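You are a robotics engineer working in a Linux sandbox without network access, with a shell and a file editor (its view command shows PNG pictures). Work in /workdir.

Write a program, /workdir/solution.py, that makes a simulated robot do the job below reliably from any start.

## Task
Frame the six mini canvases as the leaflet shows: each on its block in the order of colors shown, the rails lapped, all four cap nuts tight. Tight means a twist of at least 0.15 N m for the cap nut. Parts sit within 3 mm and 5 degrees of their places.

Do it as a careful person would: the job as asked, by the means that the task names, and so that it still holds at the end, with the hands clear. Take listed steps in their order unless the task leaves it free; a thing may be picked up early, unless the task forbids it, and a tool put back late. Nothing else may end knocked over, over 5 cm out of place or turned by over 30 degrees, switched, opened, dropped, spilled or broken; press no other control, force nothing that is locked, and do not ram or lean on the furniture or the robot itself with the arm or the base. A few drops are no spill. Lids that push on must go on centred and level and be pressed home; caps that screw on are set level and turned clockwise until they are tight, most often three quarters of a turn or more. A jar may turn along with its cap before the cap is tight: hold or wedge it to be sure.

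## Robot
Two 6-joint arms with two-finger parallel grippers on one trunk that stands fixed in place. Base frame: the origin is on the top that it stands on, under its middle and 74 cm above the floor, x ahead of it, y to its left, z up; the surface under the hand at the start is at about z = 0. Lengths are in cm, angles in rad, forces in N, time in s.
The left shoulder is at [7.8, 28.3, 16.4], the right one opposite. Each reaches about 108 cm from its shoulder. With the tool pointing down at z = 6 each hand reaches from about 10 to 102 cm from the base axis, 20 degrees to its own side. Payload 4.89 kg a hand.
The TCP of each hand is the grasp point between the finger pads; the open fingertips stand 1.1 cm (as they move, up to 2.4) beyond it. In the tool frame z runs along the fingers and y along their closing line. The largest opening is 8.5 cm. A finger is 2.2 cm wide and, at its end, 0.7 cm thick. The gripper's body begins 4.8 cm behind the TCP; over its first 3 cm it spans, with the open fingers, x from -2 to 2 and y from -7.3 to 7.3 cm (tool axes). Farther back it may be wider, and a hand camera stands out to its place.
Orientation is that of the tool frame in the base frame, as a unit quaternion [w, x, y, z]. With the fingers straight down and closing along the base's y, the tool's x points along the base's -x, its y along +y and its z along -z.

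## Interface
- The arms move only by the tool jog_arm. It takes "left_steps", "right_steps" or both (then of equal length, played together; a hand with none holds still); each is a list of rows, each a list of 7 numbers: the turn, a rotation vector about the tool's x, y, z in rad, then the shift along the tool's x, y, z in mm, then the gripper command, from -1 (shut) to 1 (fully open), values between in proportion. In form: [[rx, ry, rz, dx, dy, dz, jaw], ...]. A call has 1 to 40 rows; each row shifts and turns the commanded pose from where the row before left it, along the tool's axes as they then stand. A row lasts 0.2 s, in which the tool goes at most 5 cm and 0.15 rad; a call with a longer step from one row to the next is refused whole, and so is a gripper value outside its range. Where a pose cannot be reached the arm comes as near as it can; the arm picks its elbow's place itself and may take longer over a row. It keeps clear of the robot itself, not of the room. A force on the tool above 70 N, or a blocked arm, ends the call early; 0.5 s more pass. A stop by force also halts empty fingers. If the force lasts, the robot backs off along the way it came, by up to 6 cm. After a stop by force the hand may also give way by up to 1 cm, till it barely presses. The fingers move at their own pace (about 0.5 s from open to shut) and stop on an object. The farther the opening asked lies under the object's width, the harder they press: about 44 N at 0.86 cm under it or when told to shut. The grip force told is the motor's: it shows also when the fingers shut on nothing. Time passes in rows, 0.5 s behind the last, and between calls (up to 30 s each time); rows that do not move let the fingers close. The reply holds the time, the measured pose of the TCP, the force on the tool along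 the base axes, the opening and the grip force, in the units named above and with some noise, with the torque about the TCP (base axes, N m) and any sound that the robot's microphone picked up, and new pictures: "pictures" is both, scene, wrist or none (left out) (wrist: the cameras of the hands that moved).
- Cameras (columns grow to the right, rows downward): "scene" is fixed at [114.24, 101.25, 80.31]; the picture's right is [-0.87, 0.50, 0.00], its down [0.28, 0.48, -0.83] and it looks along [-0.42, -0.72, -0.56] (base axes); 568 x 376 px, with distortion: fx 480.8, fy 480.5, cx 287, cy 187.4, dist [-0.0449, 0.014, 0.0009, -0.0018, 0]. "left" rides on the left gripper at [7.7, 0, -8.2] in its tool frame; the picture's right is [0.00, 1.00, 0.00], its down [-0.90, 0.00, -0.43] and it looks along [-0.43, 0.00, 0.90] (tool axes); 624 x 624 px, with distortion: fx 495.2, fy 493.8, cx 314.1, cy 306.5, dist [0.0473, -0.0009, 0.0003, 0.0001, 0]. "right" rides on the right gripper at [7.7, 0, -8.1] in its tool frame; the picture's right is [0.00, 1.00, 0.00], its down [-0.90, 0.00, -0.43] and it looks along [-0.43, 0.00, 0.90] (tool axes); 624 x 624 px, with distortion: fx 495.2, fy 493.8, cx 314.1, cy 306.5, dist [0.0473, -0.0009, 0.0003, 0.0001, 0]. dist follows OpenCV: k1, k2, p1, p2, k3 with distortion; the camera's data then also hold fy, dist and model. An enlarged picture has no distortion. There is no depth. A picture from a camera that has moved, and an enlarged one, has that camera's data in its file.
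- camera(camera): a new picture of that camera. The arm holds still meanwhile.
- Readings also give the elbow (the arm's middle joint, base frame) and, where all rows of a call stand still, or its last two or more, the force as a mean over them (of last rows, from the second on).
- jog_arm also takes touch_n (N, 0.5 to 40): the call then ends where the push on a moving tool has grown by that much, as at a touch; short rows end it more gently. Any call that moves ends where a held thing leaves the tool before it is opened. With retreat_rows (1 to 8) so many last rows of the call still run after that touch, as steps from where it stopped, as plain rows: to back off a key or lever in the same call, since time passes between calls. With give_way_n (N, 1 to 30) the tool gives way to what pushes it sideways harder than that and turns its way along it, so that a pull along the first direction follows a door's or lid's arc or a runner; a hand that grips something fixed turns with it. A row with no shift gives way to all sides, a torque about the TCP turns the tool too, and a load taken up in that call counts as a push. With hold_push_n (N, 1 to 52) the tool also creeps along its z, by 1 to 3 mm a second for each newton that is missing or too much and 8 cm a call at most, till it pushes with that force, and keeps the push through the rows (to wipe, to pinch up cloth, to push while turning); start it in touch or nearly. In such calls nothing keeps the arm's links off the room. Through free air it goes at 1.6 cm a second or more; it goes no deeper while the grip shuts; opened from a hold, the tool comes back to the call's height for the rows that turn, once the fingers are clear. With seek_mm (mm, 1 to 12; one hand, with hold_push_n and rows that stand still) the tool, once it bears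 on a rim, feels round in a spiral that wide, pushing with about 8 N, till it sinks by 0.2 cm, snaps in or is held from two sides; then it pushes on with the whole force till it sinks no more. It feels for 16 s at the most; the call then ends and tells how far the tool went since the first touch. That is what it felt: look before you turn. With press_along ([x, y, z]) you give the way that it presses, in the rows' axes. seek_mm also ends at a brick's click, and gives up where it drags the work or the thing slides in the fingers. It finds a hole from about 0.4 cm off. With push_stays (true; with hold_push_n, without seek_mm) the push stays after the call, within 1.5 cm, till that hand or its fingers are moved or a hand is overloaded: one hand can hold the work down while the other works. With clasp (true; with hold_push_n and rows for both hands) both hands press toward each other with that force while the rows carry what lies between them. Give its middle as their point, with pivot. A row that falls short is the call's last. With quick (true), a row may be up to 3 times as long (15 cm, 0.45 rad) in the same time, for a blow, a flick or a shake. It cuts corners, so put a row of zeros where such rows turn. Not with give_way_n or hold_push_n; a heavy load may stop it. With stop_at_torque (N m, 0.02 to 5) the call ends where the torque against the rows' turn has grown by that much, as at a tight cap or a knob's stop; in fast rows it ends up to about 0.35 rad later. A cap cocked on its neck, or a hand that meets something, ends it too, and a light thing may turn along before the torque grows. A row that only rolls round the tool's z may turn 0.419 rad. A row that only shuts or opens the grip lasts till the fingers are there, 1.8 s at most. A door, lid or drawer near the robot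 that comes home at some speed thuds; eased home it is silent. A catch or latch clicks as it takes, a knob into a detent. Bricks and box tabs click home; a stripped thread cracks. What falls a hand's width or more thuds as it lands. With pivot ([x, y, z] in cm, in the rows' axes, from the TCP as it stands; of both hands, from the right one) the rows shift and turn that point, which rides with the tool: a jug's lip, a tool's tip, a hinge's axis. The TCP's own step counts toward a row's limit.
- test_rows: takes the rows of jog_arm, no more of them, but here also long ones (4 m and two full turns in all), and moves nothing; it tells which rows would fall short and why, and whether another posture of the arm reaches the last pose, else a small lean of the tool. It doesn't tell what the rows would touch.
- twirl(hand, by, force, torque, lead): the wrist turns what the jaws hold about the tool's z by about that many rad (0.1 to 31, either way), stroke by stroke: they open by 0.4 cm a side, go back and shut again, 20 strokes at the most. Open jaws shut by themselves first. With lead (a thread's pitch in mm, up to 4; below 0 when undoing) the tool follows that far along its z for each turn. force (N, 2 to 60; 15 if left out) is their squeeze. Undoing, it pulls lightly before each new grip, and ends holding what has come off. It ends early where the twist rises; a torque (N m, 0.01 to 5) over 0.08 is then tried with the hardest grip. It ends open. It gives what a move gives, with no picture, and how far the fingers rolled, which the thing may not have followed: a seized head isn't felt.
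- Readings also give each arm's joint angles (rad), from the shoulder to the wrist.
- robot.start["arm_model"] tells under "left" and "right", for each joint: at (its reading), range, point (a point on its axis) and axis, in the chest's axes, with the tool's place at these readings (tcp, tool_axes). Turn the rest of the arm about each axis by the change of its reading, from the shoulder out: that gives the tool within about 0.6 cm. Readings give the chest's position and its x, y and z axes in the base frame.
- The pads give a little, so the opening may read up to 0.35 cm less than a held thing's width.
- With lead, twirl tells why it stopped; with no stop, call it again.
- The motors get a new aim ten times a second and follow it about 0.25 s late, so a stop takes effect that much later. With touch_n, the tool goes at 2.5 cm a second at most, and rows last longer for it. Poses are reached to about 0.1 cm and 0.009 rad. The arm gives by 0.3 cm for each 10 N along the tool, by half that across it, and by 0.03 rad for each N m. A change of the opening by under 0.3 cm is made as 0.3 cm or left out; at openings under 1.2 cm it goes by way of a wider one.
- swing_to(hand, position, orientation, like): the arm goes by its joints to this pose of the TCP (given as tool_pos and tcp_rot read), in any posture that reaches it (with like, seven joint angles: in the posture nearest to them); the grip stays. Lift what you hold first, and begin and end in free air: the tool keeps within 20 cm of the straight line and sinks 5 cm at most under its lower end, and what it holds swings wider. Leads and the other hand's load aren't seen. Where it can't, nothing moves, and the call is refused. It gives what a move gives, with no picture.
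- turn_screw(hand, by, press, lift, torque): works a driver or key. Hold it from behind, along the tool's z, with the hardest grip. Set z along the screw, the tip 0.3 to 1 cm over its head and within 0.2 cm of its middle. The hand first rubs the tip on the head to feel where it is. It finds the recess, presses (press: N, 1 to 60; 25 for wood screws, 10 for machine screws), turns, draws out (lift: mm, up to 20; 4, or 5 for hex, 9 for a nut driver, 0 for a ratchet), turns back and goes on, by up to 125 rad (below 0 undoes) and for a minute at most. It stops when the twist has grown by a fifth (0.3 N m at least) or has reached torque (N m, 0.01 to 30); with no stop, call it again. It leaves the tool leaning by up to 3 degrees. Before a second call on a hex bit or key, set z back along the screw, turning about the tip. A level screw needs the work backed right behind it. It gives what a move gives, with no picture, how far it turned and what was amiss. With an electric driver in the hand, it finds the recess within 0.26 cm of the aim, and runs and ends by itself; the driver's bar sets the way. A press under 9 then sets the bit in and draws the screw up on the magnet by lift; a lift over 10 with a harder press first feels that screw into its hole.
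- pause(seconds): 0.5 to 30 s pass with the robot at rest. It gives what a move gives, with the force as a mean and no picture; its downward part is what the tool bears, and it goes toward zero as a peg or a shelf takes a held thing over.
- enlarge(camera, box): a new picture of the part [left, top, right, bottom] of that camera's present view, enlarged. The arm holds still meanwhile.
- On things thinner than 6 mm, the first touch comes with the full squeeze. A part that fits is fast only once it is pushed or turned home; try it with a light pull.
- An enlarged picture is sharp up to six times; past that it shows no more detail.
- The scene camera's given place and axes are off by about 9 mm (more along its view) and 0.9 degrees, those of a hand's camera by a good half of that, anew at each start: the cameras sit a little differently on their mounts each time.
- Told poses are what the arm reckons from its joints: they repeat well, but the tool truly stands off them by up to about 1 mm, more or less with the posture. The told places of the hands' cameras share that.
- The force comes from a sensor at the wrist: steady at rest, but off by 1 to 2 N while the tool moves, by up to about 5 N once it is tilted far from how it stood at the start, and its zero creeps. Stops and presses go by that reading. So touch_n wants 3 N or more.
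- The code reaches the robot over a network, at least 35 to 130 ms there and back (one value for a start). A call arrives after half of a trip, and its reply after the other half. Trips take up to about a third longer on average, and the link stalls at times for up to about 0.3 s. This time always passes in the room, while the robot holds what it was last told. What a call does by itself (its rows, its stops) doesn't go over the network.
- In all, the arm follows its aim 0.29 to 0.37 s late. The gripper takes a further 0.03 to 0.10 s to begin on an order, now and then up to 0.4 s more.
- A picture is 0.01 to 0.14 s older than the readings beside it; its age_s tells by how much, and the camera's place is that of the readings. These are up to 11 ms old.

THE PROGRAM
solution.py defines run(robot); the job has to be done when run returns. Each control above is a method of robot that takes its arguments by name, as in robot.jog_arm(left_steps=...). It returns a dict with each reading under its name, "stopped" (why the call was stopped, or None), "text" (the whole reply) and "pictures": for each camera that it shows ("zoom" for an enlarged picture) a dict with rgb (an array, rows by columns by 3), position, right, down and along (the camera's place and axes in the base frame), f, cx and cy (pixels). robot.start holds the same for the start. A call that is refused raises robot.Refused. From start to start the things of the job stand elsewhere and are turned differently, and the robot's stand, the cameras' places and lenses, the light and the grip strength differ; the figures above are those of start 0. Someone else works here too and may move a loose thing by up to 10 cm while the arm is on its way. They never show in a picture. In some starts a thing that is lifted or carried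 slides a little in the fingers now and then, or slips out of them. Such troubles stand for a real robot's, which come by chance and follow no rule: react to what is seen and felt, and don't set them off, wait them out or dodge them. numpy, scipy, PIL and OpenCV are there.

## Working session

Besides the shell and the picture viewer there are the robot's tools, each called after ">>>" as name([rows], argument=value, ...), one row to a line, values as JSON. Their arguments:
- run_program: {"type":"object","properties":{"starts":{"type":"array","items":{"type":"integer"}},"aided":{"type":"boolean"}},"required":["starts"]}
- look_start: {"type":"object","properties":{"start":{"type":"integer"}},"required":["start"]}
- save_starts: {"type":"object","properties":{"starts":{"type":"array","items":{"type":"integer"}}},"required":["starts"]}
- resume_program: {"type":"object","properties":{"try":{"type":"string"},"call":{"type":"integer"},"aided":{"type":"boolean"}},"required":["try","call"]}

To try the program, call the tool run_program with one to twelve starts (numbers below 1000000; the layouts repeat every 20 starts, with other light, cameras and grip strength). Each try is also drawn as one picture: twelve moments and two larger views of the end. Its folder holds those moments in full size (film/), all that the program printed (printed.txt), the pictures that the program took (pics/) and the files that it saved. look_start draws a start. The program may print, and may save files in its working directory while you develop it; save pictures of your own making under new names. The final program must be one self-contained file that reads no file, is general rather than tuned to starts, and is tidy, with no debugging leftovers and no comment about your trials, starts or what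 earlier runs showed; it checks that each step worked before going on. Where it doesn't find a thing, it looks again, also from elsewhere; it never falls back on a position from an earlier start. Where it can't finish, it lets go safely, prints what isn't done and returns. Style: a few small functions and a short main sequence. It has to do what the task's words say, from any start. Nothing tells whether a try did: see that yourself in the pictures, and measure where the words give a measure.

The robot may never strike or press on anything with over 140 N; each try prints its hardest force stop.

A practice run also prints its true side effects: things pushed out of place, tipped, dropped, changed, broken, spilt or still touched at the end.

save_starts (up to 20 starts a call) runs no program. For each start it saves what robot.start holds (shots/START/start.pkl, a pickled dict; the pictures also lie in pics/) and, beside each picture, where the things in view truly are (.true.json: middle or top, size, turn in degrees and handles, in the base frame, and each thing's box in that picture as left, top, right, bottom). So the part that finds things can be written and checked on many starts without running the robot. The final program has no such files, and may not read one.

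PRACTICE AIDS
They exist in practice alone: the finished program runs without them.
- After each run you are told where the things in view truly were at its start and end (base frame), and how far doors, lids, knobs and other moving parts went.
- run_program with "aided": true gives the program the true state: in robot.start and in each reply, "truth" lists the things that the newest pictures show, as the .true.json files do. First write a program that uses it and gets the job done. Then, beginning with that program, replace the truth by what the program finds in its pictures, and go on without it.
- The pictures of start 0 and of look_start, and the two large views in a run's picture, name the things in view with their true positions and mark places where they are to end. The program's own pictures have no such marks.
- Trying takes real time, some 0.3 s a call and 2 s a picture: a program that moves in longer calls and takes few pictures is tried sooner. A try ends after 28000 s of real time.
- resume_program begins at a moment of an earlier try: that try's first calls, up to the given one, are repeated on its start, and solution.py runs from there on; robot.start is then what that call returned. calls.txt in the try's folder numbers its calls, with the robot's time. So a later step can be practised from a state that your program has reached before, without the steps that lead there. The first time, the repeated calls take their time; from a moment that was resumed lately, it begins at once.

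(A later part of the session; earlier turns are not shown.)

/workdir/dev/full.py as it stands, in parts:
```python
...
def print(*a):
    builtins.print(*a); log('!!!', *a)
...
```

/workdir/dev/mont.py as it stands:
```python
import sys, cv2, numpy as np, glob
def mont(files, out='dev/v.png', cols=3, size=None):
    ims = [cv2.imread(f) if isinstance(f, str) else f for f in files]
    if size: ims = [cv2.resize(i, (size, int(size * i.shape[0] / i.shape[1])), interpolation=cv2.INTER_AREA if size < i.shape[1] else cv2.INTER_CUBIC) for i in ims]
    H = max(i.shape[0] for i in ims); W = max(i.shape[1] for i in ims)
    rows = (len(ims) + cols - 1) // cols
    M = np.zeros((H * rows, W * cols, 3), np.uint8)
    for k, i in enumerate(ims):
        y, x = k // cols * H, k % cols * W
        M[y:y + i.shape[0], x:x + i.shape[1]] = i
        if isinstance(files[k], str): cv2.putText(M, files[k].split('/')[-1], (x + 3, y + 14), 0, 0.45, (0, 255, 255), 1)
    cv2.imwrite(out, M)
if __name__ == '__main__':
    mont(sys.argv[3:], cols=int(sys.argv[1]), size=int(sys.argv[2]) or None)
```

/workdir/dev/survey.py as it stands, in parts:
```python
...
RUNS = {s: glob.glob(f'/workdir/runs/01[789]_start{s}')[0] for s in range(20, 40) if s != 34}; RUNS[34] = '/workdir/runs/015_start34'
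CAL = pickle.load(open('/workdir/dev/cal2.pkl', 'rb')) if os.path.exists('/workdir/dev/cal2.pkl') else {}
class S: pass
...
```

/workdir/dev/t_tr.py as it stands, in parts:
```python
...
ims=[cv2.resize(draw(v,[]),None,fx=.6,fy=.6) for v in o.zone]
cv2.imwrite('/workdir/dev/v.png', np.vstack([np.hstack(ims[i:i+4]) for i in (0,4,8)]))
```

```bash
cd /workdir && cmp solution.py runs/037_start30001/solution.py && echo "solution.py is the file that was run" && cat > dev/t_end.py <<'EOF'
import numpy as np
# board; long, short, long, short; purple pink orange yellow teal blue; 4 nuts
D = {
30001: [(49.9,.7,-12),(47.8,-9.3,168),(37.5,3.3,-102),(52.1,10.8,168),(62.3,-1.8,78),(56,-4.8,-12),(49.1,-3.4,-12),(42.2,-2,-12),(57.7,3.4,169),(50.8,4.8,-12),(44,6.2,168),(39.6,13.2),(35.5,-6.8),(60.2,-11.8),(64.3,8.2)],
31103: [(47.2,3.7,92),(36.9,3.5,-88),(46.9,16.4,-179),(57.4,4,-89),(47.6,-8.9,1),(43.1,-3.4,92),(43,3.6,92),(42.8,10.6,92),(51.6,-3.2,91),(51.4,3.8,92),(51.2,10.8,91),(57,16.6),(36.6,16),(57.7,-8.6),(37.3,-9.2)],
32205: [(53.7,-4,1),(53.7,6.3,1),(66.4,-3.8,-89),(53.9,-14.2,-179),(41.1,-4.1,-90),(46.7,.2,1),(53.7,.3,1),(60.6,.3,-179),(46.8,-8.2,1),(53.8,-8.1,1),(60.8,-8.1,0),(66.5,-14),(41,6.1),(41.3,-14.3),(66.2,6.4)],
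33307: [(65.7,3.9,-91),(76,3.8,-91),(65.9,16.6,179),(55.4,4.1,-91),(65.6,-8.7,179),(61.4,-3.1,90),(61.6,3.9,-91),(61.6,10.9,89),(69.9,-3.2,89),(69.9,3.8,89),(70,10.8,89),(55.7,16.6),(76.1,16.4),(55.3,-8.6),(75.7,-8.8)],
34409: [(59.1,1,17),(56.1,10.9,-163),(71.2,4.7,-73),(62.1,-8.8,-163),(47,-2.7,-73),(51.1,3,16),(57.8,5,18),(64.5,7.1,17),(53.7,-5.1,18),(60.3,-3,17),(67,-.9,17),(74.1,-5),(44,7),(68.1,14.5),(50.1,-12.5)],
35510: [(54.4,1.3,92),(44.2,1.1,92),(54.9,-11.3,-179),(64.7,1.6,92),(54.1,14,-178),(50.5,-5.7,92),(50.3,1.2,92),(50.1,8.2,92),(58.9,-5.6,-88),(58.6,1.5,92),(58.4,8.5,92),(64.2,14.3),(65,-10.9),(43.8,13.6),(44.6,-11.6)],
36612: [(50.8,1.1,77),(60.8,-1,-103),(48.1,-11.2,167),(40.8,3.4,77),(53.6,13.5,167),(45.2,-4.8,78),(46.7,2,78),(48.3,8.9,77),(53.4,-6.6,77),(54.9,.2,78),(56.5,7.1,77),(58,-13.4),(38.1,-8.9),(63.5,11.2),(43.6,15.7)],
37714: [(54.5,-.1,-173),(55.7,-10.3,-173),(67.1,1.5,-83),(53.3,10.1,-173),(42,-1.6,-84),(47.1,3.2,7),(54,4.1,7),(60.9,4.9,7),(48.1,-5.1,7),(55,-4.3,7),(62,-3.4,7),(40.8,8.5),(65.8,11.6),(68.2,-8.7),(43.2,-11.7)],
38816: [(48.6,-.3,-83),(38.4,-1.4,-83),(47.2,12.3,-173),(58.8,.9,-83),(50.2,-12.8,-174),(45.3,-7.7,96),(44.5,-.8,97),(43.7,6.2,97),(53.7,-6.7,-84),(52.8,.2,-83),(52,7.1,97),(40,-14),(37,11),(57.3,13.4),(60.3,-11.6)],
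39918: [(54.5,4.3,93),(44.2,3.9,-87),(53.8,17,-177),(64.7,4.9,-87),(55.2,-8.2,-177),(50.7,-2.9,93),(50.3,4.1,93),(49.9,11,93),(59.1,-2.5,93),(58.7,4.5,93),(58.3,11.5,93),(65.3,-7.7),(64,17.5),(43.6,16.4),(45,-8.8)]}
for s, (b, *parts) in D.items():
    loc = np.array([(complex(*p[:2]) - complex(*b[:2])) * np.exp(-1j * np.radians(b[2])) for p in parts])
    if loc[4].real > 0: loc = -loc
    canv = np.array([complex(x, y) for y in (4.2, -4.2) for x in (-7, 0, 7)])
    near = lambda z, seats: min(abs(z - q) for q in seats)
    e = [near(loc[k], (10.2j, -10.2j) if k % 2 == 0 else (12.6, -12.6)) for k in range(4)]
    n = [near(z, [complex(x, y) for x in (-12.6, 12.6) for y in (-10.2, 10.2)]) for z in loc[10:]]
    ang = max(abs((p[2] - b[2] + 45) % 90 - 45) for p in parts[:10])
    print(s, f'worst mm: rails {10 * max(e):.1f} canvases {10 * np.abs(loc[4:10] - canv).max():.1f} nuts {10 * max(n):.1f}; worst deg {ang}')
EOF
python3 dev/t_end.py; cat runs/037_*/printed.txt | sed -E 's/^At the (canvas|cap nut|long rail|short rail)[^:]*: /\1: /; s/the arm stopped in row [0-9]+ \((left|right) hand\): //' | sort | uniq -c; grep -l "left the tool" runs/037_*/printed.txt
python3 - <<'EOF'
import sys, glob, cv2, os
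sys.path.insert(0, '/workdir/dev')
from mont import mont
ims = []
for d in sorted(glob.glob('/workdir/runs/037_*')):
    im = cv2.imread(sorted(glob.glob(d + '/film/11_*'))[0]); h, w = im.shape[:2]
    im = cv2.resize(im[:, int(.15 * w):int(.95 * w)], (520, 420), interpolation=cv2.INTER_CUBIC)
    cv2.putText(im, d[-5:], (4, 18), 0, .6, (0, 255, 255), 2); ims.append(im)
p = sorted(glob.glob('/workdir/runs/037_start30001/pics/00[1-9]_right.png'))[0]
ims.append(cv2.resize(cv2.imread(p), (420, 420)))
mont(ims, out='/workdir/dev/v.png', cols=4)
EOF
```

```text
solution.py is the file that was run
30001 worst mm: rails 1.5 canvases 1.4 nuts 1.5; worst deg 1
31103 worst mm: rails 1.9 canvases 1.5 nuts 1.5; worst deg 1
32205 worst mm: rails 2.0 canvases 1.4 nuts 1.4; worst deg 1
33307 worst mm: rails 1.3 canvases 1.3 nuts 0.8; worst deg 1
34409 worst mm: rails 1.5 canvases 0.8 nuts 1.0; worst deg 1
35510 worst mm: rails 1.8 canvases 1.5 nuts 0.7; worst deg 1
36612 worst mm: rails 2.0 canvases 1.3 nuts 1.4; worst deg 1
37714 worst mm: rails 1.1 canvases 0.6 nuts 0.7; worst deg 1
38816 worst mm: rails 1.6 canvases 1.4 nuts 1.2; worst deg 1
39918 worst mm: rails 1.8 canvases 0.8 nuts 0.9; worst deg 0
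      1 canvas: the canvas is not where it was.
      1 canvas: the fingers missed the canvas.
      4 canvas: the held thing left the tool; the commanded pose is now the measured one.
      1 cap nut: the fingers met something beside the cap nut.
      5 cap nut: the held thing left the tool; the commanded pose is now the measured one.
      1 long rail: the fingers met something beside the long rail.
      1 long rail: the held thing left the tool; the commanded pose is now the measured one.
      1 short rail: the short rail does not go in.
runs/037_start31103/printed.txt
runs/037_start32205/printed.txt
runs/037_start33307/printed.txt
```

View /workdir/dev/v.png

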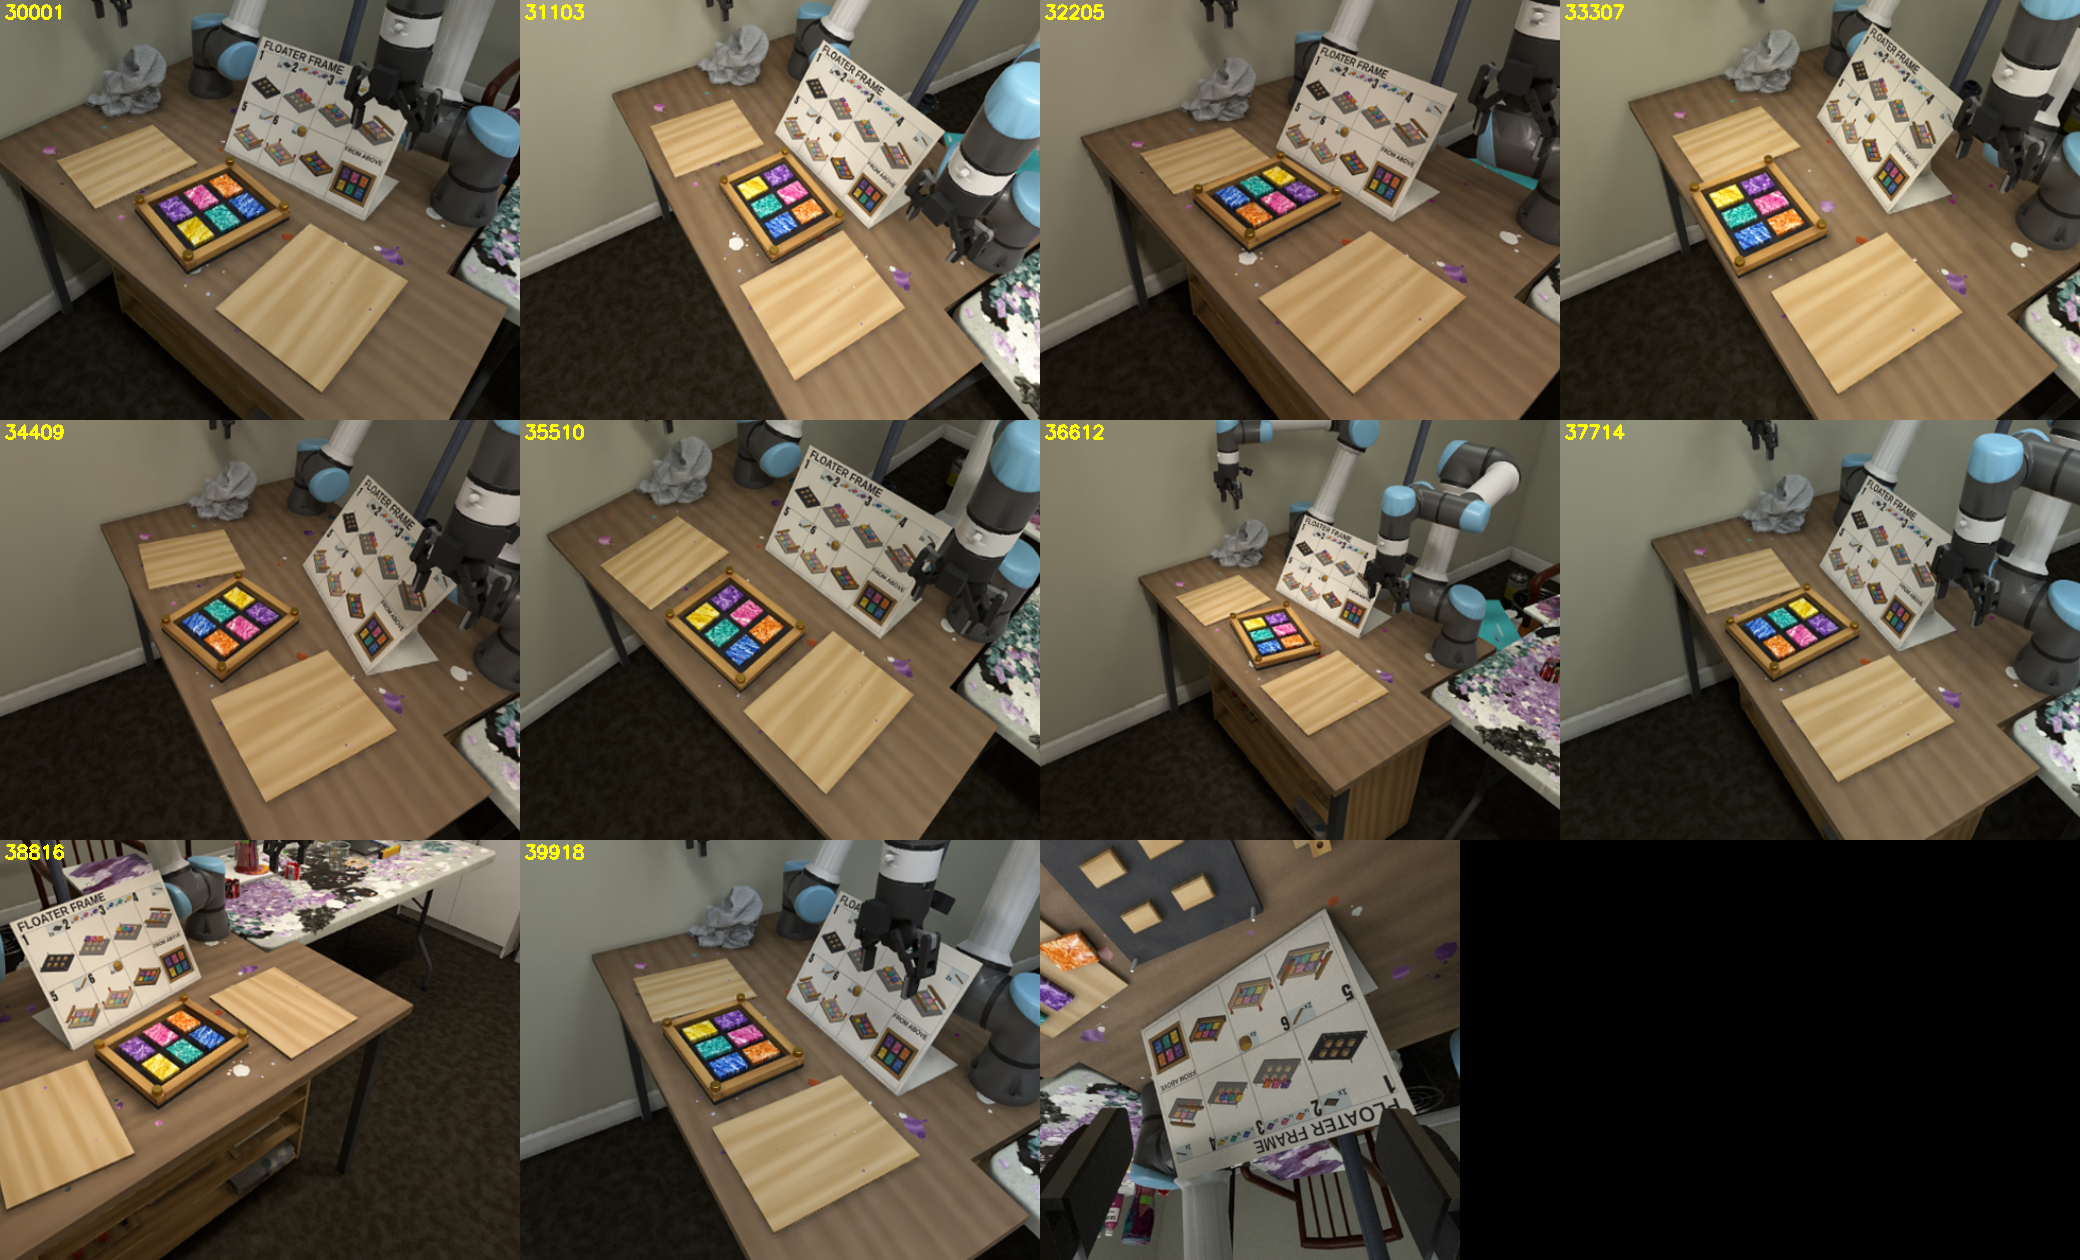

